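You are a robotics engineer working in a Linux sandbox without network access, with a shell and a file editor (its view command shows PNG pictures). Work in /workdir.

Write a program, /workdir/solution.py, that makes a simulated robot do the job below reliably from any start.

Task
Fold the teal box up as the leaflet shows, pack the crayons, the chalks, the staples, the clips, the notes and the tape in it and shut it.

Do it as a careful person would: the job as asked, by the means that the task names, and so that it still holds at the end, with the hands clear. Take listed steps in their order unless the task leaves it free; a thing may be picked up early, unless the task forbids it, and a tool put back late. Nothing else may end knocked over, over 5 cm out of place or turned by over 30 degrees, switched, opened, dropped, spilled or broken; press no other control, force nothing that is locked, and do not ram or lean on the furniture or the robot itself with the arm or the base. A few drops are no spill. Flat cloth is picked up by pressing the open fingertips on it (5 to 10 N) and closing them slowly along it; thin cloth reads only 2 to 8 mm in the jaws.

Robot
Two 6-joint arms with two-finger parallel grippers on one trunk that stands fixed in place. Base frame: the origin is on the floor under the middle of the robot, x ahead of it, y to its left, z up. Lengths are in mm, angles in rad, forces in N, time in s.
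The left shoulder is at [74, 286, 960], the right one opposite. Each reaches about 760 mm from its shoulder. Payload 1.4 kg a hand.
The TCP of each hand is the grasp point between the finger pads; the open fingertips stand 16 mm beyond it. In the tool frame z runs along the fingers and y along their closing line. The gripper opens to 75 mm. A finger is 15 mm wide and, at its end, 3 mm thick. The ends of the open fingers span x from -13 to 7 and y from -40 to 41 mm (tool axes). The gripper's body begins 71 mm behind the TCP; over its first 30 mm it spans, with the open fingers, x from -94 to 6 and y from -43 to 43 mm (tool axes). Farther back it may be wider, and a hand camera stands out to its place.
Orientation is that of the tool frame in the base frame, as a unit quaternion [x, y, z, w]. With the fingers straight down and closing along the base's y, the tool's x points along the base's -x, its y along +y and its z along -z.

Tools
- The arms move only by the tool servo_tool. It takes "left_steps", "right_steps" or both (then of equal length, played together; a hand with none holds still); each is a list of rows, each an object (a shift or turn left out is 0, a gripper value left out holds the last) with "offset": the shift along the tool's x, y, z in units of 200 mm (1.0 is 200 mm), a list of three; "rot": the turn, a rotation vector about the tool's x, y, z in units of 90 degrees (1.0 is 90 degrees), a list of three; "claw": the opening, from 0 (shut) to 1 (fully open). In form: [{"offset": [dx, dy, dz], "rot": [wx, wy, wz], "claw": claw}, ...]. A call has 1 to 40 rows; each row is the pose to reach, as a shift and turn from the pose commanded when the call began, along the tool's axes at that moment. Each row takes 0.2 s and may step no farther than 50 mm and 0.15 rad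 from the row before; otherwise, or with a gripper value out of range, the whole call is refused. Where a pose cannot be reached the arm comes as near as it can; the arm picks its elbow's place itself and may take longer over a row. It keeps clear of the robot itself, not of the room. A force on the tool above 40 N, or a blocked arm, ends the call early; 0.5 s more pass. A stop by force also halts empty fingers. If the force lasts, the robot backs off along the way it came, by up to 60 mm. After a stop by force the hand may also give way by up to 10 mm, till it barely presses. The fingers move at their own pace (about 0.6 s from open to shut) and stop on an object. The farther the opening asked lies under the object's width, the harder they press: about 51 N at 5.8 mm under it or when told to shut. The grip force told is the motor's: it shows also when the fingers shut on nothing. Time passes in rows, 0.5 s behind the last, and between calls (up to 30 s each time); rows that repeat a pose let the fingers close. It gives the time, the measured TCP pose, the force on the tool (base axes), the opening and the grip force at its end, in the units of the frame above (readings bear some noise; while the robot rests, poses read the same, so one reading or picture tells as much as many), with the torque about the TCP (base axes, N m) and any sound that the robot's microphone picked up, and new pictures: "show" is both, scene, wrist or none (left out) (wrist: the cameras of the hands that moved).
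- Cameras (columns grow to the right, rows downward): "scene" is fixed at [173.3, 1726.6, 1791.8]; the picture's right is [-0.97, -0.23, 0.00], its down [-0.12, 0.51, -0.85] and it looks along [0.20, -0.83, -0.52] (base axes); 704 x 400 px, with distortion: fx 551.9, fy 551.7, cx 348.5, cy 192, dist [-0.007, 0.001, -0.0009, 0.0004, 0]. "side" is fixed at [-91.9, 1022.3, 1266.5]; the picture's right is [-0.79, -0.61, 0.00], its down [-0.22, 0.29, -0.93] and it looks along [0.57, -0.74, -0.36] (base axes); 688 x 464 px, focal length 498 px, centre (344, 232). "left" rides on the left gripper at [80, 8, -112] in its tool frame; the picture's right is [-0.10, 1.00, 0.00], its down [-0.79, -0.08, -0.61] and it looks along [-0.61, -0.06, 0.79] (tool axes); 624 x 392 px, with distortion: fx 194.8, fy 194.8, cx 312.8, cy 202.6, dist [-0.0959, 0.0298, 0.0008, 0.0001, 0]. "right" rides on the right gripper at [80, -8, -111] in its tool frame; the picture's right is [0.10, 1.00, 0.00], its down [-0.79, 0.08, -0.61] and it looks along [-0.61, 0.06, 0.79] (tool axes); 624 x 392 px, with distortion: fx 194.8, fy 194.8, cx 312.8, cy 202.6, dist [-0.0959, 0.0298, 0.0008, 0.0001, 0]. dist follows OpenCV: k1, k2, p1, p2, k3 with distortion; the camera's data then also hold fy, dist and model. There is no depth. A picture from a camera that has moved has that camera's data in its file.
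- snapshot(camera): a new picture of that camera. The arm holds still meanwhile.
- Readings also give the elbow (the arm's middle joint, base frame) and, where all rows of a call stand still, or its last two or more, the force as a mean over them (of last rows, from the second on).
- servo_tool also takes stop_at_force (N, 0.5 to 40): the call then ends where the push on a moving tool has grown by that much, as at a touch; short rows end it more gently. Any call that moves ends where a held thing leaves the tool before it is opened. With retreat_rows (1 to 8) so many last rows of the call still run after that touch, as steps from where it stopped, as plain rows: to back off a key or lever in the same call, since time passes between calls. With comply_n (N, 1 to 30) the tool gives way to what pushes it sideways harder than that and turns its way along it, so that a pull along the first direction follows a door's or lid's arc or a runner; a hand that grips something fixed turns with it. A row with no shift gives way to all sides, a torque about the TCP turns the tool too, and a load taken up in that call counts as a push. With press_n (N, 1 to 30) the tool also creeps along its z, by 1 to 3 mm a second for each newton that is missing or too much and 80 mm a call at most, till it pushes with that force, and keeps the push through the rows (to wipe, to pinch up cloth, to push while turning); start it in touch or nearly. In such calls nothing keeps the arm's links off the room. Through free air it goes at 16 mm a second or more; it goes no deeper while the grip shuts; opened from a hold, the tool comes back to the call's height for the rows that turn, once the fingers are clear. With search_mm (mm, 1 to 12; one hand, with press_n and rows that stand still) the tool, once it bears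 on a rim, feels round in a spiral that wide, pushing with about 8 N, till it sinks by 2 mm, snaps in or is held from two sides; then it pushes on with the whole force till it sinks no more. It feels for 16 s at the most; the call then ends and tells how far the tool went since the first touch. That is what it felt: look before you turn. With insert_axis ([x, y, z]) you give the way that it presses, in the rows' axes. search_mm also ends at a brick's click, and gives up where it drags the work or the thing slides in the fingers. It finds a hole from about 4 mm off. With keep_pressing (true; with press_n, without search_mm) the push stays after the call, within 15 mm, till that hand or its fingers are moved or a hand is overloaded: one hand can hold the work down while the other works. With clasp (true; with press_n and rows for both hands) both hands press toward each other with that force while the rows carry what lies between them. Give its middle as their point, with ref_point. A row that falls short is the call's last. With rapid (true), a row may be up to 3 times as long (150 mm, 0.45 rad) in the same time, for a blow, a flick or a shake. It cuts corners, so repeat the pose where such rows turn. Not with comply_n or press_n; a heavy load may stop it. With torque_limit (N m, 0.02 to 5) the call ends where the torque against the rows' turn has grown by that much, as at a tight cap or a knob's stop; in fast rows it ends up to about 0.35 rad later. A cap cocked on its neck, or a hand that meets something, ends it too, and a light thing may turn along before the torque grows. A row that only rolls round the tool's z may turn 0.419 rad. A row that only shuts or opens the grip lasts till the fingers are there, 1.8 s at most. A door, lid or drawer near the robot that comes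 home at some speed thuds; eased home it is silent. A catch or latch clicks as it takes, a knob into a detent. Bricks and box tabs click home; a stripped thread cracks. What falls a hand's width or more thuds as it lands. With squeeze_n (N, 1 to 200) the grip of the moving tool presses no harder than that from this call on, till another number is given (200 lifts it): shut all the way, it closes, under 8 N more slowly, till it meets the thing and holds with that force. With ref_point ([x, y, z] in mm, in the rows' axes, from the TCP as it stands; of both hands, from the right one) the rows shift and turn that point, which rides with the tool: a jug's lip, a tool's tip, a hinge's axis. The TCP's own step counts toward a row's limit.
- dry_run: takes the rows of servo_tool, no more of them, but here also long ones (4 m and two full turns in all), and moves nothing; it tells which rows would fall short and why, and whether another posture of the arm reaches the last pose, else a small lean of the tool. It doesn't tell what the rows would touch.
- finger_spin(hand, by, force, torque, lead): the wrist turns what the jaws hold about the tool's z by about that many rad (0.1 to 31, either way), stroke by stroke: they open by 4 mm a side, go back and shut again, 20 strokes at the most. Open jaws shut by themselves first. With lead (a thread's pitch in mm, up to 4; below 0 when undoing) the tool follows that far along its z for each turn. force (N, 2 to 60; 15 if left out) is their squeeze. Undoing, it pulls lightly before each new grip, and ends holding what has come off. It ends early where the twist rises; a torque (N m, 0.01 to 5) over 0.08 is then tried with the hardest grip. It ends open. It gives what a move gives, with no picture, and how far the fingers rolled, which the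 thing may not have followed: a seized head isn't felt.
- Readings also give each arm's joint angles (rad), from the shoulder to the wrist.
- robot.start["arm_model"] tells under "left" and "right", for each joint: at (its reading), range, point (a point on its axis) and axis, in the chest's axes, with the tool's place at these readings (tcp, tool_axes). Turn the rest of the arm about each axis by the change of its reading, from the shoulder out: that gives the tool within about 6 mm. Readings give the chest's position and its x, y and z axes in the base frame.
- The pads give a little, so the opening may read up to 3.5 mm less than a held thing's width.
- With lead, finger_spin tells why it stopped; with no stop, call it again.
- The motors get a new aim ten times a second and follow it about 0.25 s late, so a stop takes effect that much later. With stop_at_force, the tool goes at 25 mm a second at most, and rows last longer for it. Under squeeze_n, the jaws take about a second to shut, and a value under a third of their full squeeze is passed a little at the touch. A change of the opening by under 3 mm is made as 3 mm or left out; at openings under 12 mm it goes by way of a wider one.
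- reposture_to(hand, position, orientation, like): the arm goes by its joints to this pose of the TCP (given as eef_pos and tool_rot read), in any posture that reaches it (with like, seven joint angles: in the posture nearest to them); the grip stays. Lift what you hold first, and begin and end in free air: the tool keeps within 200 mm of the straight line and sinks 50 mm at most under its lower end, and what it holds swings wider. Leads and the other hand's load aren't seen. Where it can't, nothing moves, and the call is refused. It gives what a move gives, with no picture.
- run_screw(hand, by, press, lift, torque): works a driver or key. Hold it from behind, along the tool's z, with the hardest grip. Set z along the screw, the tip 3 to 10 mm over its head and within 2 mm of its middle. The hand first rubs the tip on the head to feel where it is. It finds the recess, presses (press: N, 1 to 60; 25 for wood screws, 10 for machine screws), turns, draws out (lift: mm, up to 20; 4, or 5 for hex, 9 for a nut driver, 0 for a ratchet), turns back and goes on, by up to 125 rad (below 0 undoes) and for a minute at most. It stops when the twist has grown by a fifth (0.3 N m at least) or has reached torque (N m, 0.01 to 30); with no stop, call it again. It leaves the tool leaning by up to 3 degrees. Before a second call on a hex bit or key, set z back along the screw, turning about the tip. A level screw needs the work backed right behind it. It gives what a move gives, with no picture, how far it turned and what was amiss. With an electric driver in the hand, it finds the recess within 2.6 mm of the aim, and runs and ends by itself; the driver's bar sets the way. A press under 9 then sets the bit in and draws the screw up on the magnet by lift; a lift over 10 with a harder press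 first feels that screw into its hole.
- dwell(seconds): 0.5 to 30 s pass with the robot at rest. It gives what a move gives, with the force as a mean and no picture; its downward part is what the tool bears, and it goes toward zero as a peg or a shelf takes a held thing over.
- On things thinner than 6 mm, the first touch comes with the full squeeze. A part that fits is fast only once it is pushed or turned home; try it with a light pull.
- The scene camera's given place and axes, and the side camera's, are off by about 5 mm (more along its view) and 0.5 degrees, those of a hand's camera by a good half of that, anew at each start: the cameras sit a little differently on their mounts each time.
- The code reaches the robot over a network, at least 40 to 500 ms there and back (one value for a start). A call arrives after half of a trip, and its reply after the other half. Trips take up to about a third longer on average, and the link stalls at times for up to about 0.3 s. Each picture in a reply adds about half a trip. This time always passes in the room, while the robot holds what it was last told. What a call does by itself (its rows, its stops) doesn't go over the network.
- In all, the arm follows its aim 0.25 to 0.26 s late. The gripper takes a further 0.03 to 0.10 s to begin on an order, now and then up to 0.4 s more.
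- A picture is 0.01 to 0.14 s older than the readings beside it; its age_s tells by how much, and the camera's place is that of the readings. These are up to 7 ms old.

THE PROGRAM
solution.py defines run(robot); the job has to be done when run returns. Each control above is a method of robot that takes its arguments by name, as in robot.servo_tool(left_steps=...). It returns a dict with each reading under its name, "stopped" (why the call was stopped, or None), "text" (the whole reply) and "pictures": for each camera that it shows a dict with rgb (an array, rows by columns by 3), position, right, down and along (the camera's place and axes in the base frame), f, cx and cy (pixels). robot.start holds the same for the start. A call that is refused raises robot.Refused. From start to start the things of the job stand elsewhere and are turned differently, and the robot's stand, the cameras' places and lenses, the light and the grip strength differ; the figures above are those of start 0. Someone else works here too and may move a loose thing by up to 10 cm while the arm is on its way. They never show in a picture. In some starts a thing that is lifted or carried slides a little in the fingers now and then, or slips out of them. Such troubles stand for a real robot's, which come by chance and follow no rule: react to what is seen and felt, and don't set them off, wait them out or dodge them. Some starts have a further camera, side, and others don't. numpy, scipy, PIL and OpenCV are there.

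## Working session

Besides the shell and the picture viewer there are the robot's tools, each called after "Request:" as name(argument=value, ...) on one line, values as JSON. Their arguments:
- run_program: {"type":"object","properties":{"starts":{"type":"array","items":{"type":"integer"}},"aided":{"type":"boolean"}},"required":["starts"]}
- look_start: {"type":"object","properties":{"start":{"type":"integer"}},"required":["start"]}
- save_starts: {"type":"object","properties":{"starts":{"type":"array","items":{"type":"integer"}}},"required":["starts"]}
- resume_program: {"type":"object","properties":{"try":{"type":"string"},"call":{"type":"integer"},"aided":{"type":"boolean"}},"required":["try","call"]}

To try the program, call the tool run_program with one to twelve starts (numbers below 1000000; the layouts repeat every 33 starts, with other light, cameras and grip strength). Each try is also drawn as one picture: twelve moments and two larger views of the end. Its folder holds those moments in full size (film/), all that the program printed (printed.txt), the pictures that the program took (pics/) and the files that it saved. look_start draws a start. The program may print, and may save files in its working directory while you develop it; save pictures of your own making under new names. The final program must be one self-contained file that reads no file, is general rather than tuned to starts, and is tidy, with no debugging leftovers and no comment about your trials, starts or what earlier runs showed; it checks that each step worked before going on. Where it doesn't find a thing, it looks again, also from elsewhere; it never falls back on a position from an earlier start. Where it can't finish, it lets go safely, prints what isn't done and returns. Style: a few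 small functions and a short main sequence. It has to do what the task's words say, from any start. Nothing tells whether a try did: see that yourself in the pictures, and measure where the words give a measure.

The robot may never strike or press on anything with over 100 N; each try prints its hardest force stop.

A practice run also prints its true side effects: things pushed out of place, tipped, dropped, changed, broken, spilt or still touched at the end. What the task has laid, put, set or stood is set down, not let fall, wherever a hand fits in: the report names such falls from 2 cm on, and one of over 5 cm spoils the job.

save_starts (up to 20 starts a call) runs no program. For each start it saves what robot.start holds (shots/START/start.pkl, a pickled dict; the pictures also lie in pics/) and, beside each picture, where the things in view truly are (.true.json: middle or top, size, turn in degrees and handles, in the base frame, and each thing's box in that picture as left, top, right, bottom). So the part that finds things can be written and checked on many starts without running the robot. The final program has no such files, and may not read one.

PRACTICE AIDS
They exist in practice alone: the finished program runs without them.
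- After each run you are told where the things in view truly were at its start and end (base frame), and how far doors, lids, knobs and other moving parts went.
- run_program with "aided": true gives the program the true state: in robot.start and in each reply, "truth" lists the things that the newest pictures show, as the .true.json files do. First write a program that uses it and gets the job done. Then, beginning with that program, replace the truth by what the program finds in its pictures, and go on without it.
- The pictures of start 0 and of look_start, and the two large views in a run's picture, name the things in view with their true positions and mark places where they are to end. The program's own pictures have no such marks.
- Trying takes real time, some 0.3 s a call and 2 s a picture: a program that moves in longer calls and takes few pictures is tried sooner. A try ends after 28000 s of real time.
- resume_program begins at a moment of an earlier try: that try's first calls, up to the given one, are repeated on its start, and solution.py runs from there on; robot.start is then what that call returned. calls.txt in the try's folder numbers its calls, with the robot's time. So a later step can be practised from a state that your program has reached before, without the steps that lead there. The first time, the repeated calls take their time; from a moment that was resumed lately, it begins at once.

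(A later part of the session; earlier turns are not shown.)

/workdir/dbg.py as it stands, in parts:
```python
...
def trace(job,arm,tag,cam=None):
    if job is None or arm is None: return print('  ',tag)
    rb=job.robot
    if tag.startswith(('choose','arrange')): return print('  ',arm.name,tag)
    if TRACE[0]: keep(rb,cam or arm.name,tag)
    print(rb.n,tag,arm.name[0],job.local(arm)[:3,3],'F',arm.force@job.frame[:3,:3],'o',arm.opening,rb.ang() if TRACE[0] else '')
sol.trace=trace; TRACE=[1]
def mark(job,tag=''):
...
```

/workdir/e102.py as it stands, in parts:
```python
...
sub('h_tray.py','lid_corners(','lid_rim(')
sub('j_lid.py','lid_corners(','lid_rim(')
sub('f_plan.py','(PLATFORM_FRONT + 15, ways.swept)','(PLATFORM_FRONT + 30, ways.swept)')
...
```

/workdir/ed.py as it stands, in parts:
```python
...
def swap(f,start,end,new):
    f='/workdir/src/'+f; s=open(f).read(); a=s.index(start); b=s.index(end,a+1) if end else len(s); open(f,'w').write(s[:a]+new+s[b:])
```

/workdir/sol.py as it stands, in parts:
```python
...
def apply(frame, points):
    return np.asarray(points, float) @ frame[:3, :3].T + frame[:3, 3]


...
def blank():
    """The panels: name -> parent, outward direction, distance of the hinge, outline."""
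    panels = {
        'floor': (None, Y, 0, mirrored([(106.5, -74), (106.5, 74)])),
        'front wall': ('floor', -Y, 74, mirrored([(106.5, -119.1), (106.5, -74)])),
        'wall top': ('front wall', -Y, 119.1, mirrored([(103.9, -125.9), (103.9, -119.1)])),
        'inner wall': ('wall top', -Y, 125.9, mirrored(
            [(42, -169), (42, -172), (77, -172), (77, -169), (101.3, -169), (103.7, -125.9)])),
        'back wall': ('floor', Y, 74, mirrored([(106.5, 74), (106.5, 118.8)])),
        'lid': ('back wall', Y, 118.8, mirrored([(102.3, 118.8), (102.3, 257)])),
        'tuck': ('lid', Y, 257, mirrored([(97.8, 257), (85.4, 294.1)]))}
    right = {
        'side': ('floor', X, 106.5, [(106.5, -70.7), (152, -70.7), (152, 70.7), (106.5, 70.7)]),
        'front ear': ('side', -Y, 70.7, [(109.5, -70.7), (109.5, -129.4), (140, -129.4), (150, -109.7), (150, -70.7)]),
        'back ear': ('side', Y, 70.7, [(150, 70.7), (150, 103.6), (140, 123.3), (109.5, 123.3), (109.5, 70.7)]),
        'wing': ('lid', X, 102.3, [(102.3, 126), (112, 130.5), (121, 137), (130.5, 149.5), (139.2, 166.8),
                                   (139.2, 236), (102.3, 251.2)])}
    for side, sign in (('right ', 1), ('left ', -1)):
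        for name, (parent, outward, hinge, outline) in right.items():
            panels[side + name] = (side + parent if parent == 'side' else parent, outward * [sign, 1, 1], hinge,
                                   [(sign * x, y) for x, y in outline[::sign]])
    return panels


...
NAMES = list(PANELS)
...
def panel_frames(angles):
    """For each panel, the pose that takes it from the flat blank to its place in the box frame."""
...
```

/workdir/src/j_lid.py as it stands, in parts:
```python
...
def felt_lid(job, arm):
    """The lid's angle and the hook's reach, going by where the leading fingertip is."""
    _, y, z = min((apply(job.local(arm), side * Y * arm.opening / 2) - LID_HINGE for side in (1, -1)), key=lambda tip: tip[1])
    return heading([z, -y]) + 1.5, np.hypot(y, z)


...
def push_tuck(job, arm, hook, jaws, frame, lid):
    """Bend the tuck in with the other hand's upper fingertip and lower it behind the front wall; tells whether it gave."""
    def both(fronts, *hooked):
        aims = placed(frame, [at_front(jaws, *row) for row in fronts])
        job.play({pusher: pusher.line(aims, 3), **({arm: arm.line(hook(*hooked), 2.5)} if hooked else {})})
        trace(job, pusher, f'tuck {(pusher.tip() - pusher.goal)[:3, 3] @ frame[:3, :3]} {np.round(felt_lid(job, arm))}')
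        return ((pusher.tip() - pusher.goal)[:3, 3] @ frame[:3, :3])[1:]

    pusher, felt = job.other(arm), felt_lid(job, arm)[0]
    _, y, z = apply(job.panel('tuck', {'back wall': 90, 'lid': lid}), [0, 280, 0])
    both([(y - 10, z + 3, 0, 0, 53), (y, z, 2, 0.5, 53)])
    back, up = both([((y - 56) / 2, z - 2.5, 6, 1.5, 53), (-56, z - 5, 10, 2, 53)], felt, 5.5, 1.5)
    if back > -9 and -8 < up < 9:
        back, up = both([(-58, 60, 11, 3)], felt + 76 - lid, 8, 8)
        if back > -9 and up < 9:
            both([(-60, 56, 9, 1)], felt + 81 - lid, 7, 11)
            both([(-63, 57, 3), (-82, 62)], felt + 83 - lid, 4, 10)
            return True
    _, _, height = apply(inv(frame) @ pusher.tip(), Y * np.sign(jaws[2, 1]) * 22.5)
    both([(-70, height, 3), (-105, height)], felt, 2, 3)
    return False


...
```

```bash
cd /workdir && export OMP_NUM_THREADS=1; python3 - <<'E'
from sol import *
for lid,tuck,bw in [(67,68,90),(67,116,90),(70,110,91),(71,109,91),(72,110,91),(73,110,91),(72,115,91),(73,115,91),(78,121,91),(70,116,89),(78,109,87),(76,115,91),(81,120,91)]:
    F=panel_frames({**dict.fromkeys(NAMES,0),'back wall':bw,'lid':lid,'tuck':tuck})
    T=F[NAMES.index('tuck')]
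    print(lid,tuck,bw,[apply(T,[0,y,0]).round(1)[1:] for y in (257,280,294)], 'inner tip',apply(T,[0,294,3]).round(1)[1:])
F=panel_frames({**dict.fromkeys(NAMES,0),'front wall':90,'wall top':88,'inner wall':92})
print(apply(F[NAMES.index('wall top')],[[0,-119,0],[0,-126,0]]),apply(F[NAMES.index('inner wall')],[[0,-126,0],[0,-169,0]]))
E
grep -A12 -E " edge [0-9]" runs/096_start13/log.txt | grep -E " tuck \[| edge [0-9]" | sed -E 's/(ls|rs|lfe|rfe|lbe|rbe|fw|ff|wt|lw|rw):-?[0-9]+ //g; s/ box .*//' | cut -c1-150 | tail -8;  grep -E " tuck \[| edge [0-9]" runs/096_start59/log.txt | sed -E 's/(ls|rs|lfe|rfe|lbe|rbe|fw|ff|wt|lw|rw):-?[0-9]+ //g; s/ box .*//' | cut -c1-150 | tail -22
```

```text
67 68 90 [array([-54.3, 101.4]), array([-70.5,  85.1]), array([-80.4,  75.2])] inner tip [-78.3  73.1]
67 116 90 [array([-54.7, 100.2]), array([-53.5,  77.3]), array([-52.8,  63.3])] inner tip [-49.8  63.4]
70 110 91 [array([-59. ,  91.3]), array([-58.6,  68.3]), array([-58.3,  54.3])] inner tip [-55.3  54.3]
71 109 91 [array([-59.7,  89. ]), array([-59.3,  66. ]), array([-59.1,  52. ])] inner tip [-56.1  52. ]
72 110 91 [array([-60.4,  86.6]), array([-59.2,  63.7]), array([-58.5,  49.7])] inner tip [-55.5  49.8]
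73 110 91 [array([-61.1,  84.3]), array([-59.5,  61.3]), array([-58.5,  47.4])] inner tip [-55.6  47.6]
72 115 91 [array([-60.4,  86.5]), array([-57.2,  63.7]), array([-55.3,  49.9])] inner tip [-52.3  50.3]
73 115 91 [array([-61.1,  84.2]), array([-57.5,  61.4]), array([-55.3,  47.6])] inner tip [-52.4  48.1]
78 121 91 [array([-63.9,  72.1]), array([-56. ,  50.5]), array([-51.2,  37.4])] inner tip [-48.4  38.4]
70 116 89 [array([-55.7,  95.7]), array([-53.7,  72.8]), array([-52.5,  58.8])] inner tip [-49.5  59.1]
78 109 87 [array([-58.6,  81.9]), array([-57.,  59.]), array([-56.1,  45. ])] inner tip [-53.1  45.2]
76 115 91 [array([-62.9,  77.1]), array([-58.1,  54.6]), array([-55.2,  40.9])] inner tip [-52.3  41.5]
81 120 91 [array([-65.,  65.]), array([-56.4,  43.6]), array([-51.2,  30.7])] inner tip [-48.4  31.8]
[[  0.         -74.15228833  48.09559629]
 [  0.         -67.15655254  48.33989277]] [[  0.         -65.70414238  46.73731658]
 [  0.         -65.70414238   3.73731658]]
825 edge 58 dark 0.14 share 0.30 r [  -8.4 -116.3   74.1] F [ 0.9  1.1 -1. ] o 45.1 bw:83 lid:68 lf:55 iw:89
830 edge 65 dark 0.08 share 0.25 r [  -9.2 -115.1   74.2] F [-0.8 -0.2 -1.1] o 45.1 bw:84 lid:73 lf:55 iw:89
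832 tuck [1.  1.6 0. ] [60. 56.] r [ -6.3 -79.4  66. ] F [-2.2 -2.1  1.2] o 53.1 lf:64 bw:85 iw:89 lid:73
834 tuck [ 4.  -0.1 -3.7] [60. 61.] r [ -3.  -68.   57.3] F [  0.7 -10.8   3.4] o 53.1 lf:107 iw:89 bw:85 lid:73
836 tuck [ 4.2  1.7 -6.2] [70. 58.] r [ -2.7 -66.7  33.3] F [ -4.  -10.2   4.8] o 44.7 iw:89 lf:113 bw:86 lid:82
838 tuck [ 4.5  2.8 -4. ] [74. 60.] r [ -2.4 -67.6  31.5] F [ -6.  -10.    6.1] o 44.1 iw:89 lf:124 bw:90 lid:81
840 tuck [-2.2 -0.1 -2. ] [78. 58.] r [ -9.7 -92.4  39.5] F [ 1.4  2.1 -2.7] o 45.1 bw:89 lf:92 iw:89 lid:87
844 edge 73 dark 0.79 share 0.35 r [ -12.2 -116.2   71.3] F [ 0.4  0.9 -0.4] o 45.1 bw:89 lid:88 lf:92 iw:89
927 edge 55 dark 0.21 share 0.30 r [  -3.1 -131.    72.5] F [ 2.8  0.3 -0.9] o 44.8 bw:83 lid:66 lf:42 iw:91
932 edge 59 dark 0.16 share 0.28 r [  -3.4 -130.8   73.4] F [-0.5 -0.3 -0.8] o 44.8 bw:85 lid:68 lf:42 iw:91
937 edge 67 dark 0.08 share 0.29 r [  -0.5 -130.7   76.3] F [-2.2 -0.5  1.3] o 44.8 bw:86 lid:74 lf:42 iw:91
939 tuck [-3.1  5.4 -0.2] [68. 55.] r [ -4.4 -93.2  60.2] F [-3.  -2.1  1. ] o 52.7 lf:42 bw:86 iw:91 lid:74
941 tuck [-4.7 10.1  0.3] [71. 62.] r [ -6.  -73.7  55.3] F [-3.8 -7.   3. ] o 52.7 lf:47 bw:86 iw:91 lid:79
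943 tuck [-7.7 13.6 -5.9] [81. 60.] r [ -8.8 -71.3  32.2] F [-2.  -5.5  2.4] o 44.8 lf:40 iw:91 bw:91 lid:85
945 tuck [-5.6 14.5 -2.7] [82. 60.] r [ -6.6 -72.4  31.5] F [-1.5 -4.1  1. ] o 44.8 lf:34 iw:91 bw:91 lid:86
947 tuck [-0.7 -1.  -2.8] [83. 59.] r [  -1.8 -109.7   38.1] F [ 3.8  1.2 -3. ] o 44.8 lf:33 bw:91 lid:86 iw:91
951 edge 51 dark 0.28 share 0.33 r [  -2.1 -133.2   71.4] F [ 2.3  1.7 -1.2] o 44.8 bw:91 lid:86 lf:33 iw:91
956 edge 78 dark 0.55 share 0.30 r [  -1.1 -124.7   75.4] F [-3.1 -1.3  0.3] o 44.8 bw:87 lid:84 lf:42 iw:91
961 edge 72 dark 0.07 share 0.32 r [  -3.4 -123.1   74. ] F [-3.3 -0.5  1.4] o 44.8 bw:86 lid:79 lf:42 iw:91
966 edge 70 dark 0.07 share 0.33 r [  -2.7 -124.    74.5] F [-3.2 -1.2  0.4] o 44.8 bw:85 lid:77 lf:42 iw:91
968 tuck [-2.2  5.2  0.5] [66. 54.] r [ -4.6 -89.1  52.8] F [-1.6 -1.7  0.6] o 52.7 lf:45 bw:85 iw:91 lid:76
970 tuck [0.9 6.7 6.6] [67. 60.] r [ -1.7 -70.9  53.6] F [-3.  -9.1  3.7] o 52.7 lf:84 bw:85 iw:91 lid:77
972 tuck [ 1.3  8.1 12.8] [71. 56.] r [ -1.3 -70.   50.6] F [ -4.2 -11.2   6. ] o 44.8 lf:78 bw:86 iw:91 lid:80
974 tuck [-1.3  0.2 -3. ] [71. 54.] r [  -3.3 -125.    49. ] F [2.2 0.5 0.1] o 44.8 bw:86 lid:81 lf:58 iw:91
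979 edge 71 dark 0.06 share 0.30 r [  -4.5 -125.3   69.6] F [ 2.3  0.7 -0.8] o 44.8 bw:85 lid:76 lf:58 iw:91
981 tuck [-3.2  4.6  0.8] [64. 54.] r [ -6.6 -86.4  50.8] F [-1.8 -0.4  0.9] o 52.7 lf:58 bw:85 iw:91 lid:76
983 tuck [-2.2  7.6 -0. ] [65. 58.] r [ -5.5 -66.3  44.5] F [-2.5 -7.9  1.7] o 52.7 iw:91 lf:109 bw:85 lid:75
985 tuck [ -6.2   8.3 -14.8] [73. 55.] r [ -9.2 -66.5  23.1] F [-0.8 -6.9  1. ] o 44.6 iw:91 lf:113 bw:86 lid:82
987 tuck [ -5.9   9.2 -13.2] [77. 55.] r [ -8.9 -67.8  20.8] F [-1.8 -5.2 -1.4] o 44.0 iw:91 lf:117 bw:88 lid:84
989 tuck [-1.3 -1.  -2.8] [83. 55.] r [ -4.6 -99.6  38. ] F [ 2.6  1.9 -1.3] o 44.6 bw:88 iw:91 lf:89 lid:90
```

```bash
cd /workdir && cat src/h_tray.py
```

```text
# ---------------------------------------------------------------- ears and walls

# How far an ear is bent, and where it should rest: clear of the rising wall and, in front, beyond the slot in the floor.
SWEPT = {'front': (164, 96), 'back': (157, 78)}
FINGERTIPS = np.array([(x, y, z) for xs, half, z in (((-7, 5), 3, 0), ((-28, 5), 8.7, -30)) for x in xs for y in (-half, half)])


def floor_points(rows):
    return np.array([(x, y, CARD) for x in (-55, 0, 55) for y in rows])


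def behind_ear(job, name, yaw, angle):
    """The pose in which the shut fingertips touch the back of an ear at this angle, leaning so that they alone do."""
    side, outward = PANELS[name][:2]
    ear = job.panel(name, {name: angle, side: 90})
    ahead, hand = ear[:3, 2], pointing((0, 0, 0), yaw)
    reaches = apply(hand, FINGERTIPS) @ ahead
    hand = turn(np.cross(ahead, Z), heading([30, reaches[4:].max() - reaches[:4].max() + 2])) @ hand
    corners = apply(hand, FINGERTIPS[:4])
    middle = corners.mean(0)
    height = np.interp(angle, (0, 60), (8.5, 17)) + middle[2] - corners[:, 2].min()
    depth = ((corners - middle) @ ahead).max()
    return shift(*apply(ear, (106.5 + height) * PANELS[side][1] + 113 * outward - depth * Z) - middle) @ hand


def beside(job, name, yaw, distance):
    """The pose with the shut fingertips at this distance outside the side that bears an ear."""
    spot, (side, outward) = behind_ear(job, name, yaw, 0), PANELS[name][:2]
    return shift(*distance * PANELS[side][1] - 70 * outward + (33 - spot[2, 3]) * Z) @ spot


def ear_ways(job, name):
    """Hands for sweeping an ear.  They must touch it low down at first, or the side leans over and the ear jams."""
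    yaws = range(0, 360, 20)
    angles = (-68, -20, 30, 90, SWEPT[name.split()[1]][0])
    poses = np.array([[behind_ear(job, name, yaw, angle) for angle in angles] + [beside(job, name, yaw, 15)] for yaw in yaws])
    free = clearance(poses[:, :-1], 0, job.raised([name])).min(1)
    penalties = 60 * (1 + poses[:, :, 2, 2]).mean(1) + 2 * np.maximum(5 - free, 0)
    held = floor_points(-PANELS[name][1][1] * np.array([0, 42]))
    return Ways(yaws, poses, penalties, floor_points([-40, 40]), held=held, walls=job.raised()[::2])


def right_side(job, arm, name, yaw):
    """Push the side that bears an ear upright again; one that leans outward would let the wall jam the ear."""
    side, outside = PANELS[name][0], beside(job, name, yaw, 18)
    job.move(arm, job.aims([shift(*18 * PANELS[side][1]) @ behind_ear(job, name, yaw, 0), outside]))
    job.move(arm, job.placed([Aim(beside(job, name, yaw, 0), 0, -4 * PANELS[side][1])] * 3), step=5)
    trace(job, arm, 'side')
    job.move(arm, job.aims([outside]), step=10)
    job.angles[side] = 91


def fold_ear(job, name):
    """Sweep an ear in with the shut fingertips, while the other hand holds the floor."""
    def sweep(yaw):
        start = job.angles[name]
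        return [Aim(behind_ear(job, name, yaw, angle), 0,
                    job.panel(name, {name: angle})[:3, 2] * np.clip((angle - start) / 10, 0, 2.2))
                for angle in np.linspace(start - 24, most, 18)]

    def step():
        arrange(job, [ear_ways(job, name)], 25)
        arm, yaw = hold_floor(job, ear_ways(job, name), sweep, 70)
        aims = job.placed(sweep(yaw))
        job.move(arm, aims + aims[-1:] * 2, step=15)
        job.wait(3)
        trace(job, arm, f'ear {yaw} {job.local(arm)[:3, 2].round(1)} {job.local(arm)[:3, 0].round(1)}')
        job.move(arm, job.aims([behind_ear(job, name, yaw, angle) for angle in range(130, 49, -20)]))
        if 'front' in name:
            right_side(job, arm, name, yaw)
        job.move(arm, [Aim(shift(0, 0, 70) @ arm.goal)])
        park(job, arm)
        lift_off(job, job.other(arm))

    most, wanted = SWEPT[name.split()[1]]
    work_on(job, name, wanted, step, 2)
    require(work_on(job, name, 66, step, 3), f'the {name} would not fold')


def lid_rim(job, changes={}):
    return job.rim(changes)[np.isin(RIM_PANEL, borne_by(['lid']))][::4]


def tipped(wall, angle):
    """The tray's pose when tipped over a wall's hinge."""
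    outward = PANELS[wall][1]
    return turn(np.cross(Z, outward), angle, 74 * outward)


def tip_ways(job, wall, most):
    """Grips for tipping the tray.  They must be near the hinge, or the tray turns in the jaws."""
    outward, flat = PANELS[wall][1], job.raised(changes={wall: 0})
    grips, penalties = side_grips(job, outward[1] * np.array([33, 44, 55]), range(-40, 41, 10), 36)
    poses = np.array([tipped(wall, angle) for angle in np.linspace(0, most, 4)]) @ grips[:, None]
    penalties += 4 * np.maximum(12 - clearance(poses[:, -1], 0, flat[(flat @ outward > 120) | (flat[:, 2] < 0)]), 0)
    penalties += np.maximum(50 - spots_at(grips, [-FINGER_END * Z])[:, 0] @ outward, 0) / 2.2
    footing = [(x, outward[1] * y, 0) for x in (-70, 70) for y in (0, 145)]
    return Ways(grips, poses, penalties, footing, down=5, swept=lid_rim(job, {'back wall': 0}))


def raise_wall(job, wall, most, wanted, later=()):
    """Take the tray by a side and tip it over a wall's hinge, so that the table bends the wall up."""
    def step():
        arrange(job, [tip_ways(job, wall, most), *later])
        arm, grip = choose(job, tip_ways(job, wall, most))
        grasp(job, arm, grip, 26, 200)
        route = [Aim(job.frame @ shift(0, 0, np.interp(angle, (0, 13, 30, 50), (0, 7, 7, 0))) @ tipped(wall, angle) @ grip,
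                     0, -np.interp(angle, (30, 50), (2, 5)) * Z) for angle in np.linspace(0, most, 13)]
        job.move(arm, route + route[-1:] * 3)
        trace(job, arm, 'tip')
        job.move(arm, [aim._replace(push=-2 * Z) for aim in route[::-2]] + job.aims([grip]))
        release(job, arm, 34)

    work_on(job, wall, wanted, step, 4)
    require(job.angles[wall] > 10, f'the {wall} would not rise')


# The front flap's way over the ears: the angles of its three creases, the hand's lean and gap, the push in and up.
RAISING = [(90, 20, 9, 8, 55, 8, -6), (91, 36, 9, 8, 55, 7, -8), (91, 54, 9, 10, 55, 5, -10), (91, 72, 10, 10, 55, 3, -12),
           (91, 88, 10, 6, 45, 2, -13)]
CURLING = [(91, 90, 25, 0, 42, 1, -16), (91, 85, 50, 0, 30, 0, -14), (91, 80, 80, 0, 14, 0, -10), (90, 90, 90, 0, 9, 0, -5)]
# A flap that was bent before lets the wall lag behind: it is laid on the ears, and the outer finger catches the wall.
LAYING = [(70, 70, 12, 25, 56, 3, -4), (72, 92, 12, 27, 56, 2, -6)]
# These give the outer fingertip's y and z instead of the angles.  The last two are for a flap that is hooked already.
CATCHING = [(-86, 29, 27, 44, 4, -5), (-77, 30, 27, 44, 10, -6), (-77, 34, 14, 44, 6, -12)]
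PROPPING = [(-128, 26, 35, 72, 0, 0), (-100, 28, 35, 72, 1, 0), (-78, 36, 35, 72, 9, 0), (-78, 36, 35, 44, 9, 0),
            (-78, 32, 24, 40, 9, -4)]
TUCKING = [(-77, 28, 14, 35, 8, -7), (-77, 20, 4, 31, 7, -10), (-77, 12, 0, 29, 6, -12), (-77, 12, 0, 9, 3, -6)]
FLAP = ['front wall', 'wall top', 'inner wall']
HANDS = list(itertools.product((1, -1), (0, 10, 20)))        # which way round the hand is, and its lean along the wall


def behind_flap(job, hand, wall, top, fold, lean, gap):
    """The pose with the inner fingertip behind the front flap's end, at these angles of its creases."""
    flip, pitch = hand
    edge = apply(job.panel('inner wall', dict(zip(FLAP, (wall, top, fold)))), [-20 * flip, -169, 0])
    cos, sin = cos_sin(max(wall + top + fold, 100 - lean))
    tip = np.maximum(edge + 11 * np.array([0, cos, -sin]) - Y * 3 * (wall + top + fold < 190), [-np.inf, -np.inf, 13])
    return pointing(tip, 90, lean, 90 * flip) @ turn(Y, -pitch) @ shift(0, -flip * gap / 2, 0)


def before_wall(hand, y, z, lean, gap):
    """The pose with the outer fingertip at a point in front of the wall."""
    flip, pitch = hand
    return pointing([-20 * flip, y, z], 90, lean, 90 * flip) @ turn(Y, -pitch) @ shift(0, flip * gap / 2, 0)


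def astride(hand, rock=0):
    """The pose with the jaws deep down on both sides of the double wall."""
    flip, pitch = hand
    return pointing([-10 * flip, -68, 16], 90, 0, 90 * flip) @ turn(Y, -pitch) @ turn(Y, -rock, -15 * Z)


def roll_path(job, hand):
    """The aims that take the front flap from where it stands to where it lies level, and those that shut it."""
    def behind(*rows):
        return [Aim(behind_flap(job, hand, *row[:5]), row[4], (0, *row[5:])) for row in rows]

    def before(*rows):
        return [Aim(before_wall(hand, *row[:4]), row[3], (0, *row[4:])) for row in rows]

    wall, top, fold = (job.angles[name] for name in FLAP)
    if top + fold > 72:
        return before(*PROPPING), before(*TUCKING)
    if top + fold > 25:
        start = (wall - 8, top, fold, 25, 56, -2, 0), (wall + 12, top + 8, fold, 25, 56, 3, -1)
        return behind(*start, *LAYING) + before(*CATCHING), behind(*CURLING)
    start = (wall - 5, top, fold, 10, 55, -2, 0), (max(70, wall), top + 5, fold + 4, 10, 55, 4, -1)
    return behind(*start, *RAISING), behind(*CURLING)


def roll_ways(job):
    paths = [roll_path(job, hand) for hand in HANDS]
    rolling = np.array([[aim.pose for aim in (raising[0], raising[2], raising[-2], curling[0])] for raising, curling in paths])
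    held = np.array([(x, y, CARD) for x in (-45, 0, 45) for y in (30, 55)])
    return Ways(HANDS, np.hstack([rolling, rock_ways().poses]), [5 - pitch / 4 for _, pitch in HANDS],
                floor_points([-74, 55]), 16, -0.6 * Y, held, job.raised()[::2])


def rock_ways():
    poses = np.array([[astride(hand, -12), astride(hand, 12)] for hand in HANDS])
    return Ways(HANDS, poses, [pitch / 4 for _, pitch in HANDS], floor_points([-74, 55]), down=21)


def top_ways():
    spots = np.array([turn(Y, tilt, np.array([0, -66, 50])) @ pointing([0, -66, 50], 90, 4, roll)
                      for tilt in range(-30, 31, 10) for roll in (0, 180)])
    return Ways(spots, spots[:, None], 60 * (1 + spots[:, 2, 2]), floor_points([-74, 0]), down=22)


def rock_in(job, arm, hand):
    """Squeeze the double wall and rock it downward, so that its tabs find their slots."""
    rocks = [astride(hand, rock) for rock in (0, 12, -12, 12, -12, 12, -12, 0) for _ in range(3)]
    for squeeze, down in ((24, 21), (36, 25), (48, 25)):
        job.move(arm, job.aims([astride(hand)] * 6, 0), squeeze_n=squeeze)
        job.move(arm, job.aims(rocks, 0, down), step=10)
        trace(job, arm, 'rocked')
        job.move(arm, job.aims([astride(hand)] * 2) + job.aims([astride(hand)] * 3, 16))
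        if job.clicks:
            break
    job.move(arm, job.aims([astride(hand)] * 3 + [shift(0, 0, 90) @ astride(hand)], 50), squeeze_n=200)


def steadied(arm, aim, axis):
    """An aim set back along an axis, since its downward push shifts the hand where the card gives way."""
    joints = arm.solve(aim.pose)[0]
    drift = (arm.tip(joints + arm.give(joints, aim.push * Z)) - arm.tip(joints))[:3, 3] @ axis
    return aim._replace(pose=shift(*-0.45 * drift * axis) @ aim.pose)


def roll_flap(job):
    """Roll the front flap over the ears with one finger and squeeze it shut against the other."""
    def follow(aims):
        aims = [steadied(arm, aim, job.frame[:3, 1]) for aim in job.placed(aims)]
        job.move(arm, aims + aims[-1:], step=5, squeeze_n=200)
        trace(job, arm, 'roll')

    arrange(job, [roll_ways(job), top_ways()], 25)
    arm, hand = hold_floor(job, roll_ways(job), lambda hand: roll_path(job, hand)[0], 45, 21)
    job.move(job.other(arm), [Aim(None, None, job.frame[:3, :3] @ [0, -3, -21])])
    raising, (tilting, *curling) = roll_path(job, hand)
    follow(raising[:-2])
    follow(raising[-2:])
    for extra in (0, 3, 6):
        follow([tilting._replace(push=tilting.push - extra * Z)])
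        if job.local(arm)[2, 3] < tilting.pose[2, 3] + 1:
            break
    follow(curling[:1])
    follow(curling[1:] + [curling[-1]._replace(gap=0)] * 8)
    if 7 < arm.opening < 12:
        job.angles.update(dict.fromkeys(FLAP, 90))
        job.move(arm, [Aim(None, 20)] * 3 + job.aims([astride(hand)]), step=8)
        lift_off(job, job.other(arm))
        park(job, job.other(arm))
        return rock_in(job, arm, hand)
    job.move(arm, [Aim(None, 55)] * 3 + job.aims([shift(0, -10, 90) @ astride(hand)]), step=8)
    park(job, arm)
    lift_off(job, job.other(arm))


def seat_wall(job):
    """Press the double wall down on its top."""
    arrange(job, [top_ways()])
    arm, spot = choose(job, top_ways())
    hover(job, arm, spot, 0, 80)
    press(job, arm, spot, 0, 22)
    trace(job, arm, 'top')
    job.move(arm, job.aims([spot, shift(0, 0, 80) @ spot]))


def rock_again(job):
    arrange(job, [rock_ways(), top_ways()])
    arm, hand = choose(job, rock_ways())
    hover(job, arm, astride(hand), 40)
    job.move(arm, job.aims([astride(hand)]), step=8)
    rock_in(job, arm, hand)


def lock_wall(job):
    """Make the double front wall and work it down till its tabs click home."""
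    def is_double():
        return job.clicks or sum(map(job.angles.get, FLAP)) > 240

    sprung = itertools.product((32, 44, 52), range(0, 61, 10), range(0, 73, 12))
    guesses = [dict(zip(FLAP, angles)) for angles in (*sprung, (90, 90, 90))]
    for _ in range(8):
        attempt(job, rock_again if is_double() else roll_flap, job)
        if not job.clicks:
            review(job, guesses)
        if is_double():
            job.angles.update(dict.fromkeys([*FLAP, *SIDES, 'left front ear', 'right front ear'], 90))
            attempt(job, seat_wall, job)
        if job.clicks:
            return
    raise Failed('the front wall would not lock')
```

```bash
cd /workdir && cat src/f_plan.py
```

```text
# ---------------------------------------------------------------- choosing how to work, and where

# Ways to do a step: for each, its data, the hand's poses in the box frame and a penalty.  The footing must lie on the
# table.  The hand bears down with the given force; that shifts it along its reach, so it should work across that.
# Where the step takes two hands, the other one presses the box down at one of the held points, or goes through one
# of the held sets of poses, clear of the walls.  The swept points rise in the step and must not be under the platform.
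# The box must leave room for a hand in the shunned pose, which is given in the base frame.
Ways = collections.namedtuple('Ways', 'options poses penalties footing down across held walls swept shunned',
                              defaults=(0, 0 * X, None, None, [0 * X], shift(0, 0, 0)))

HOLD = 16
LEANS = np.array([turn(X, tilt) @ turn(Y, -pitch) @ turn(Z, roll)
                  for tilt in (0, -20, 20) for roll in (0, -45, 45) for pitch in (10, 25, 40)])
CELL, CELLS = np.array([25, 30, 15]), np.array([41, 45, 24])     # the grid of places (x, y, yaw) for the box


def clearance(poses, gap, points):
    """How far the hand stays from these points, and its body from the table, in each pose in the box frame."""
    parts = hand_parts(gap)
    room = spots_at(poses, np.vstack([parts[0][4:], parts[1][4:], *parts[2:]]))[..., 2].min(-1)
    local = (points - poses[..., None, :3, 3]) @ poses[..., :3, :3]
    for part in parts:
        faces = np.unique(ConvexHull(part).equations.round(3), axis=0)
        room = np.minimum(room, (local @ faces[:, :3].T + faces[:, 3]).max(-1).min(-1))
    return room


def strain(room):
    return 40 * np.maximum(0.3 - room, 0) + 1e3 * np.maximum(0.08 - room, 0)


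def arms_apart(first, second):
    """The room between two arms; the last but two axes of their balls list poses, of which any two may meet."""
    radii = [np.tile(RADII, balls.shape[-3]) for balls in (first, second)]
    a, b = (np.float32(balls).reshape(*balls.shape[:-3], -1, 3) for balls in (first, second))
    squares = (a * a).sum(-1)[..., None] + (b * b).sum(-1)[..., None, :] - 2 * a @ np.swapaxes(b, -1, -2)
    return ((np.sqrt(abs(squares)) - radii[1]).min(-1) - radii[0]).min(-1)


def bearing(arm, poses, down):
    """The arm's balls in these poses, and where it is told to go so as to bear down in them."""
    joints = arm.solve(poses)[0]
    return np.concatenate([arm.balls(joints, push) for push in ([None, -down * Z] if down else [None])], -3)


def coming(arm, poses):
    """The arm's balls on its way from where it is parked to just over each of these poses."""
    start, ends = arm.solve(arm.parked)[0], arm.solve(shift(0, 0, 70) @ poses)[0]
    return arm.balls(start + (ends[..., None, :] - start) * np.array([[0.5], [0.75], [1]]))


def holds(arm, frames, held, leans):
    """Sets of poses in which an arm could hold the box, for each of the frames."""
    if held.ndim > 2:
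        return frames[:, None, None] @ held
    spots = spots_at(frames, held)
    out = unit((spots - arm.shoulder) * [1, 1, 0])
    poses = np.tile(np.eye(4), (*spots.shape[:2], 1, 1))
    poses[..., :3, :] = np.stack([-out, np.cross(Z, out), 0 * out - Z, spots], -1)
    return (poses[:, :, None] @ leans).reshape(len(frames), -1, 1, 4, 4)


def holding(job, worker, ways, frames, places, poses):
    """The other hand's holds in each frame, and what each costs while the worker goes through its poses in these places."""
    arm = job.other(worker)
    spots = holds(arm, frames, ways.held, LEANS if len(frames) == 1 else LEANS[:3])
    walls = clearance(inv(frames)[:, None] @ spots[:, :, 0], 0, ways.walls)
    own = (strain(arm.room(spots, HOLD).min(-1)) + 25 * (1 + spots[..., -1, 2, 2]) + 3 * intrusion(job, spots).max(-1)
           + 4 * np.maximum(12 - walls, 0))
    balls, theirs = bearing(arm, spots, HOLD), np.hstack([coming(worker, poses[:, 0]), bearing(worker, poses, ways.down)])
    between = np.array([arms_apart(balls[place], other) for place, other in zip(places, theirs)])
    return spots, own[places] + 0.5 * np.maximum(45 - between, 0) + 2 * np.maximum(18 - between, 0)


def costs(job, ways, frames):
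    """The cost of each way for each arm, with the box in each of these frames."""
    poses, across = frames[:, None, None] @ ways.poses, frames[:, None, :3, :3] @ ways.across
    overhang = sum(np.maximum(limit - spots_at(frames, points)[..., 0].min(1), 0)
                   for limit, points in ((job.edge, ways.footing), (PLATFORM_FRONT + 30, ways.swept)))
    gaps = norm(spots_at(frames, job.raised()[::3])[:, :, None] - apply(ways.shunned, HAND_SPOTS), axis=-1).min((1, 2))
    overhang += 0.4 * np.maximum(80 - gaps, 0)
    table = np.zeros((len(frames), 2, 1)) + ways.penalties + (5 * overhang[:, None] + 3 * intrusion(job, poses).max(2))[:, None]
    for own, arm in zip(np.swapaxes(table, 0, 1), job.arms):
        reach = (poses[..., :3, 3] - arm.shoulder) * [1, 1, 0]
        own += strain(arm.room(poses, ways.down).min(2)) + np.maximum(norm(reach, axis=-1).max(2) - 450, 0) / 6
        own += 100 * np.maximum(abs((unit(reach[:, :, 0]) * across).sum(-1) + 0.1) - 0.5, 0)
        if ways.held is not None:
            hopeful = own <= np.minimum(own.min(1, keepdims=True) + 15, max(own.min() + 15, 45))
            places, index = np.unique(np.nonzero(hopeful)[0], return_inverse=True)
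            own[hopeful] += holding(job, arm, ways, frames[places], index, poses[hopeful])[1].min(1)
            own[~hopeful] += 300
    return table


def choose(job, ways):
    """The best arm and way where the box lies; the other arm is parked."""
    table = costs(job, ways, job.frame[None])[0]
    arm, way = np.unravel_index(table.argmin(), table.shape)
    park(job, job.arms[1 - arm])
    trace(job, job.arms[arm], f'choose {table.min():.0f}')
    return job.arms[arm], ways.options[way]


def choose_pair(job, ways):
    """The best working arm and way for two hands, and the other hand's poses in the box frame; the worker is parked."""
    frames, places = job.frame[None], [0] * len(ways.poses)
    spots, extras = zip(*(holding(job, arm, ways, frames, places, job.frame @ ways.poses) for arm in job.arms))
    table = costs(job, ways._replace(held=None), frames)[0, ..., None] + extras
    arm, way, hold = np.unravel_index(table.argmin(), table.shape)
    park(job, job.arms[arm])
    trace(job, job.arms[arm], f'choose hold {(inv(job.frame) @ spots[arm][0, hold])[0, :3, 3].round()} cost {table.min():.0f} {extras[arm][way, hold]:.0f}')
    return job.arms[arm], ways.options[way], inv(job.frame) @ spots[arm][0, hold]


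def press(job, arm, spot, gap=None, force=HOLD):
    """Come down gently on a spot of the box and bear on it."""
    job.move(arm, job.aims([shift(0, 0, 13) @ spot], gap), squeeze_n=200)
    job.move(arm, job.aims([shift(0, 0, -3) @ spot] * 2) + job.aims([spot], down=force), step=1.7)


def hold_floor(job, ways, path, height, force=HOLD):
    """Press the floor down with one hand and bring the other over the start of its path; gives that arm and its way."""
    arm, option, (spot,) = choose_pair(job, ways)
    hover(job, job.other(arm), spot, 0, 70)
    press(job, job.other(arm), spot, 0, force)
    start = path(option)[0]
    job.travel(arm, job.frame @ shift(0, 0, height) @ start.pose, start.gap)
    measure(job, arm, job.picture(arm))
    return arm, option


def lift_off(job, arm):
    job.move(arm, [Aim(), Aim(shift(0, 0, 8) @ arm.goal), Aim(shift(0, 0, 100) @ arm.goal)])


def pinch(point, direction, flip):
    """The jaws across the flat card, their tips at this point of it and pointing this way along it."""
    along = np.r_[cos_sin(direction), 0]
    return pose(np.array([np.cross(flip * Z, along), flip * Z, along]).T, [*point, CARD / 2])


def side_grips(job, rows, pitches, depth):
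    """Grips from above on the sides that stand up, and their penalties."""
    sides = {name: sign for name, sign in (('left side', -1), ('right side', 1)) if job.angles[name] > 50}
    grips = np.array([job.panel(name) @ pinch((sign * (152 - depth), y), 90 + sign * 90 + pitch, flip)
                      for name, sign in sides.items() for y in rows for pitch in pitches for flip in (1, -1)])
    return grips, 3 * np.maximum(8 - clearance(grips, 24, job.raised(sides)), 0)


def grasp(job, arm, grip, gap, force):
    """Close the jaws on a standing panel."""
    hover(job, arm, grip @ shift(0, 0, -45), gap, 25)
    job.move(arm, job.aims([grip @ shift(0, 0, -45), grip]), step=12)
    job.move(arm, job.aims([grip] * 4, 0), squeeze_n=force)
    if arm.opening < 0.8:
        raise Stopped


def release(job, arm, gap):
    back = arm.goal @ shift(0, 0, -45)
    job.move(arm, [Aim()] * 2 + [Aim(None, gap)] * 3 + [Aim(back), Aim(shift(0, 0, 45) @ back)], squeeze_n=200)


def crowding(job, frames):
    """By how much the box comes too near to other things, or to the robot, in each of these frames."""
    rim = spots_at(frames, job.rim()[::6])
    ahead = rim[..., 0] - np.where(rim[..., 2] > TABLE + 60, 145, 100)
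    return np.maximum(12 - np.minimum(on_map(job.clearing, rim), ahead).min(-1), 0)


def carry(job, arm, grip, route):
    """Take the box by a side and slide it along a route."""
    park(job, job.other(arm))
    grasp(job, arm, grip, 30, 30)
    job.move(arm, [Aim(shift(0, 0, 4) @ frame @ grip) for frame in route] + [Aim(route[-1] @ grip)], step=15)
    job.frame = route[-1]
    release(job, arm, 30)
    look(job, arm)


def free_places(job):
    """The cells of the grid round the box through which it may slide, its own first, and the frames there."""
    cells = np.indices(CELLS).reshape(3, -1).T
    places = place_of(job.frame) + ((cells + CELLS // 2) % CELLS - CELLS // 2) * CELL
    near = (abs(places[:, :2] - [job.edge + 180, 210]) < [150, 290]).all(1) | (cells == 0).all(1)
    frames = np.array([on_table(*place) for place in places[near]])
    middles = spots_at(frames, [job.rim().mean(0)])[:, 0, 0]
    free = (crowding(job, frames) <= max(crowding(job, frames[0]) + 1, 9)) & (middles >= min(job.edge + 65, middles[0]))
    return cells[near][free], frames[free]


def slides(job, frames, pairs, grips, penalties):
    """The least effort of sliding the box from the first frame to each, and the step before on that way.

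    Nodes number the frames: first with the box let go, then for each grip of each arm.
    """
    poses, count = frames[:, None] @ grips, len(frames)
    tolls = np.hstack([strain(arm.room(poses) - intrusion(job, poses) / 50) for arm in job.arms])
    usable, (a, b) = tolls < 45, pairs.T
    (pair, hand), (place, grip) = np.nonzero(usable[a] & usable[b]), np.nonzero(usable)
    lengths = 0.7 * norm(np.c_[(frames[a] - frames[b])[:, :2, 3] / 30, (frames[a] - frames[b])[:, :2, 0] * 4], axis=1)
    lengths += crowding(job, frames)[pairs].sum(1) / 2
    efforts = np.r_[lengths[pair] + tolls[a[pair], hand] / 15, 3 + np.tile(penalties, 2)[grip] / 2 + tolls[usable] / 6]
    ends = np.r_[a[pair] + count * (hand + 1), place], np.r_[b[pair] + count * (hand + 1), place + count * (grip + 1)]
    return dijkstra(coo_matrix((efforts, ends), 2 * [count + tolls.size]), False, 0, True)


def plan_carries(job, steps, limit, urgent):
    """The carries that take the box to the best place for these steps, and the cost of the urgent ones there."""
    (cells, frames), (grips, penalties) = free_places(job), side_grips(job, (-25, 25), range(-30, 31, 15), 28)
    pairs = cKDTree(cells, boxsize=CELLS).query_pairs(1.5, output_type='ndarray')
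    efforts, before = slides(job, frames, pairs, grips, penalties + 15 * (1 + grips[:, 2, 2]))
    count = len(frames)
    each, wanted = np.full((len(steps), count), 1e3), np.nonzero(np.isfinite(efforts[:count]))[0]
    for row, ways in zip(each, steps):
        for batch in np.array_split(wanted, len(wanted) // 200 + 1):
            row[batch] = costs(job, ways, frames[batch]).min((1, 2))
        wanted = wanted[each[0, wanted] <= each[0].min() + 100]
    worst = each[:urgent].max(0)
    around = np.bincount(pairs.ravel(), np.minimum(worst, 150)[pairs[:, ::-1].ravel()] - 40, count) / 18
    target = (worst + np.minimum(each, 2 * limit).sum(0) + 0.2 * around + efforts[:count] + 5 * crowding(job, frames)).argmin()
    nodes = [target]
    while nodes[0]:
        nodes.insert(0, before[nodes[0]])
    hops = [(divmod(hand - 1, len(grips)), np.array(list(part)) % count)
            for hand, part in itertools.groupby(nodes, lambda node: node // count) if hand]
    trace(job, job.left, f'arrange {worst[0]:.0f} -> {place_of(frames[target]).round()} {each[:, target].round()} hops {[(arm, len(p)) for (arm, _), p in hops]}')
    return [(job.arms[arm], grips[grip], frames[route]) for (arm, grip), route in hops], worst[target]


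def arrange(job, steps, limit=18, urgent=1):
    """Unless the urgent first of these steps go well where the box lies, slide it to where all of them go best."""
    enough = limit
    for _ in range(3):
        here = max(costs(job, ways, job.frame[None]).min() for ways in steps[:urgent])
        if here <= enough or max(map(job.angles.get, SIDES)) <= 50:
            return
        carries, there = plan_carries(job, steps, limit, urgent)
        for details in carries if there < here - 10 else ():
            carry(job, *details)
        enough = max(limit, there + 20)


def review(job, guesses, certain=True):
    """Find out with the nearer hand's camera which guess at the box's angles is true; if one must be, the other helps."""
    for arm in sorted(job.arms, key=lambda arm: norm(job.local(arm)[:3, 3]))[:1 + certain]:
        attempt(job, park, job, job.other(arm))
        if examine(job, arm, guesses, certain):
            mark(job)
            return True
    require(not certain, 'the box was lost from sight')
    return False


def work_on(job, name, wanted, step, tries):
    """Repeat a step till a panel rests at the wanted angle or beyond, looking after each time; tells whether it does."""
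    for _ in range(tries):
        if job.angles[name] >= wanted:
            break
        attempt(job, step)
        before = job.angles[name]
        review(job, outcomes(job, name, *((-60, 108) if 'ear' in name else (max(before - 12, 0), min(before + 60, 108)))))
    return job.angles[name] >= wanted
```

```bash
cd /workdir && export OMP_NUM_THREADS=1 OPENBLAS_NUM_THREADS=1 && cat > e103.py <<'E'
from ed import *
swap('j_lid.py','''    if back > -9 and -8 < up < 9:''','''    _, _, height = apply(inv(frame)''','''    sag = np.clip(-up - 5, 0, 10)
    if back > -9 and -15 < up < 9:
        back, up = both([(-58, 60 + sag, 11, 3)], felt + 76 - lid, 8, 8)
        for down in (11, 15, 19) if back > -9 and up < 9 else ():
            both([(-60, 56 + sag, 9, 1)], felt + 81 - lid, 7, down)
            if felt_lid(job, arm)[0] > felt + 79 - lid:
                both([(-63, 57 + sag, 3), (-82, 62 + sag)], felt + 83 - lid, 4, 10)
                return True
''')
E
cat ed.py; PYTHONPATH=. python3 e103.py; sed -n '/^def push_tuck/,/^def tuck_in/p' src/j_lid.py; python3 mk.py
sed -i "s/    if TRACE\[0\]: keep(rb,cam or arm.name,tag)/    on=tag.startswith(TRACE[0])\n    if on: keep(rb,cam or arm.name,tag)/; s/rb.ang() if TRACE\[0\] else ''/rb.ang() if on else ''/; s/TRACE=\[1\]/TRACE=[('tuck','edge','hook','tip')]/" dbg.py; grep -n "TRACE\|on=" dbg.py; cp harness.py solution.py
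```

```text
def sub(f,a,b,n=1):
    f='/workdir/src/'+f; s=open(f).read(); assert s.count(a)>=1,(f,a); assert n==0 or s.count(a)==1,('many',a); open(f,'w').write(s.replace(a,b))
def swap(f,start,end,new):
    f='/workdir/src/'+f; s=open(f).read(); a=s.index(start); b=s.index(end,a+1) if end else len(s); open(f,'w').write(s[:a]+new+s[b:])
def push_tuck(job, arm, hook, jaws, frame, lid):
    """Bend the tuck in with the other hand's upper fingertip and lower it behind the front wall; tells whether it gave."""
    def both(fronts, *hooked):
        aims = placed(frame, [at_front(jaws, *row) for row in fronts])
        job.play({pusher: pusher.line(aims, 3), **({arm: arm.line(hook(*hooked), 2.5)} if hooked else {})})
        trace(job, pusher, f'tuck {(pusher.tip() - pusher.goal)[:3, 3] @ frame[:3, :3]} {np.round(felt_lid(job, arm))}')
        return ((pusher.tip() - pusher.goal)[:3, 3] @ frame[:3, :3])[1:]

    pusher, felt = job.other(arm), felt_lid(job, arm)[0]
    _, y, z = apply(job.panel('tuck', {'back wall': 90, 'lid': lid}), [0, 280, 0])
    both([(y - 10, z + 3, 0, 0, 53), (y, z, 2, 0.5, 53)])
    back, up = both([((y - 56) / 2, z - 2.5, 6, 1.5, 53), (-56, z - 5, 10, 2, 53)], felt, 5.5, 1.5)
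    sag = np.clip(-up - 5, 0, 10)
    if back > -9 and -15 < up < 9:
        back, up = both([(-58, 60 + sag, 11, 3)], felt + 76 - lid, 8, 8)
        for down in (11, 15, 19) if back > -9 and up < 9 else ():
            both([(-60, 56 + sag, 9, 1)], felt + 81 - lid, 7, down)
            if felt_lid(job, arm)[0] > felt + 79 - lid:
                both([(-63, 57 + sag, 3), (-82, 62 + sag)], felt + 83 - lid, 4, 10)
                return True
    _, _, height = apply(inv(frame) @ pusher.tip(), Y * np.sign(jaws[2, 1]) * 22.5)
    both([(-70, height, 3), (-105, height)], felt, 2, 3)
    return False


def tuck_in(job, arm, hook, jaws, frame):
3:np.set_printoptions(precision=1,suppress=True,linewidth=200)
5:    im=np.ascontiguousarray(cv2.resize(np.clip(v.rgb*1.5*(.7+.3*v.clear[...,None]),0,255).astype(np.uint8),None,fx=sc,fy=sc,interpolation=cv2.INTER_CUBIC)[:,:,::-1])
48:    on=tag.startswith(TRACE[0])
51:sol.trace=trace; TRACE=[('tuck','edge','hook','tip')]
```

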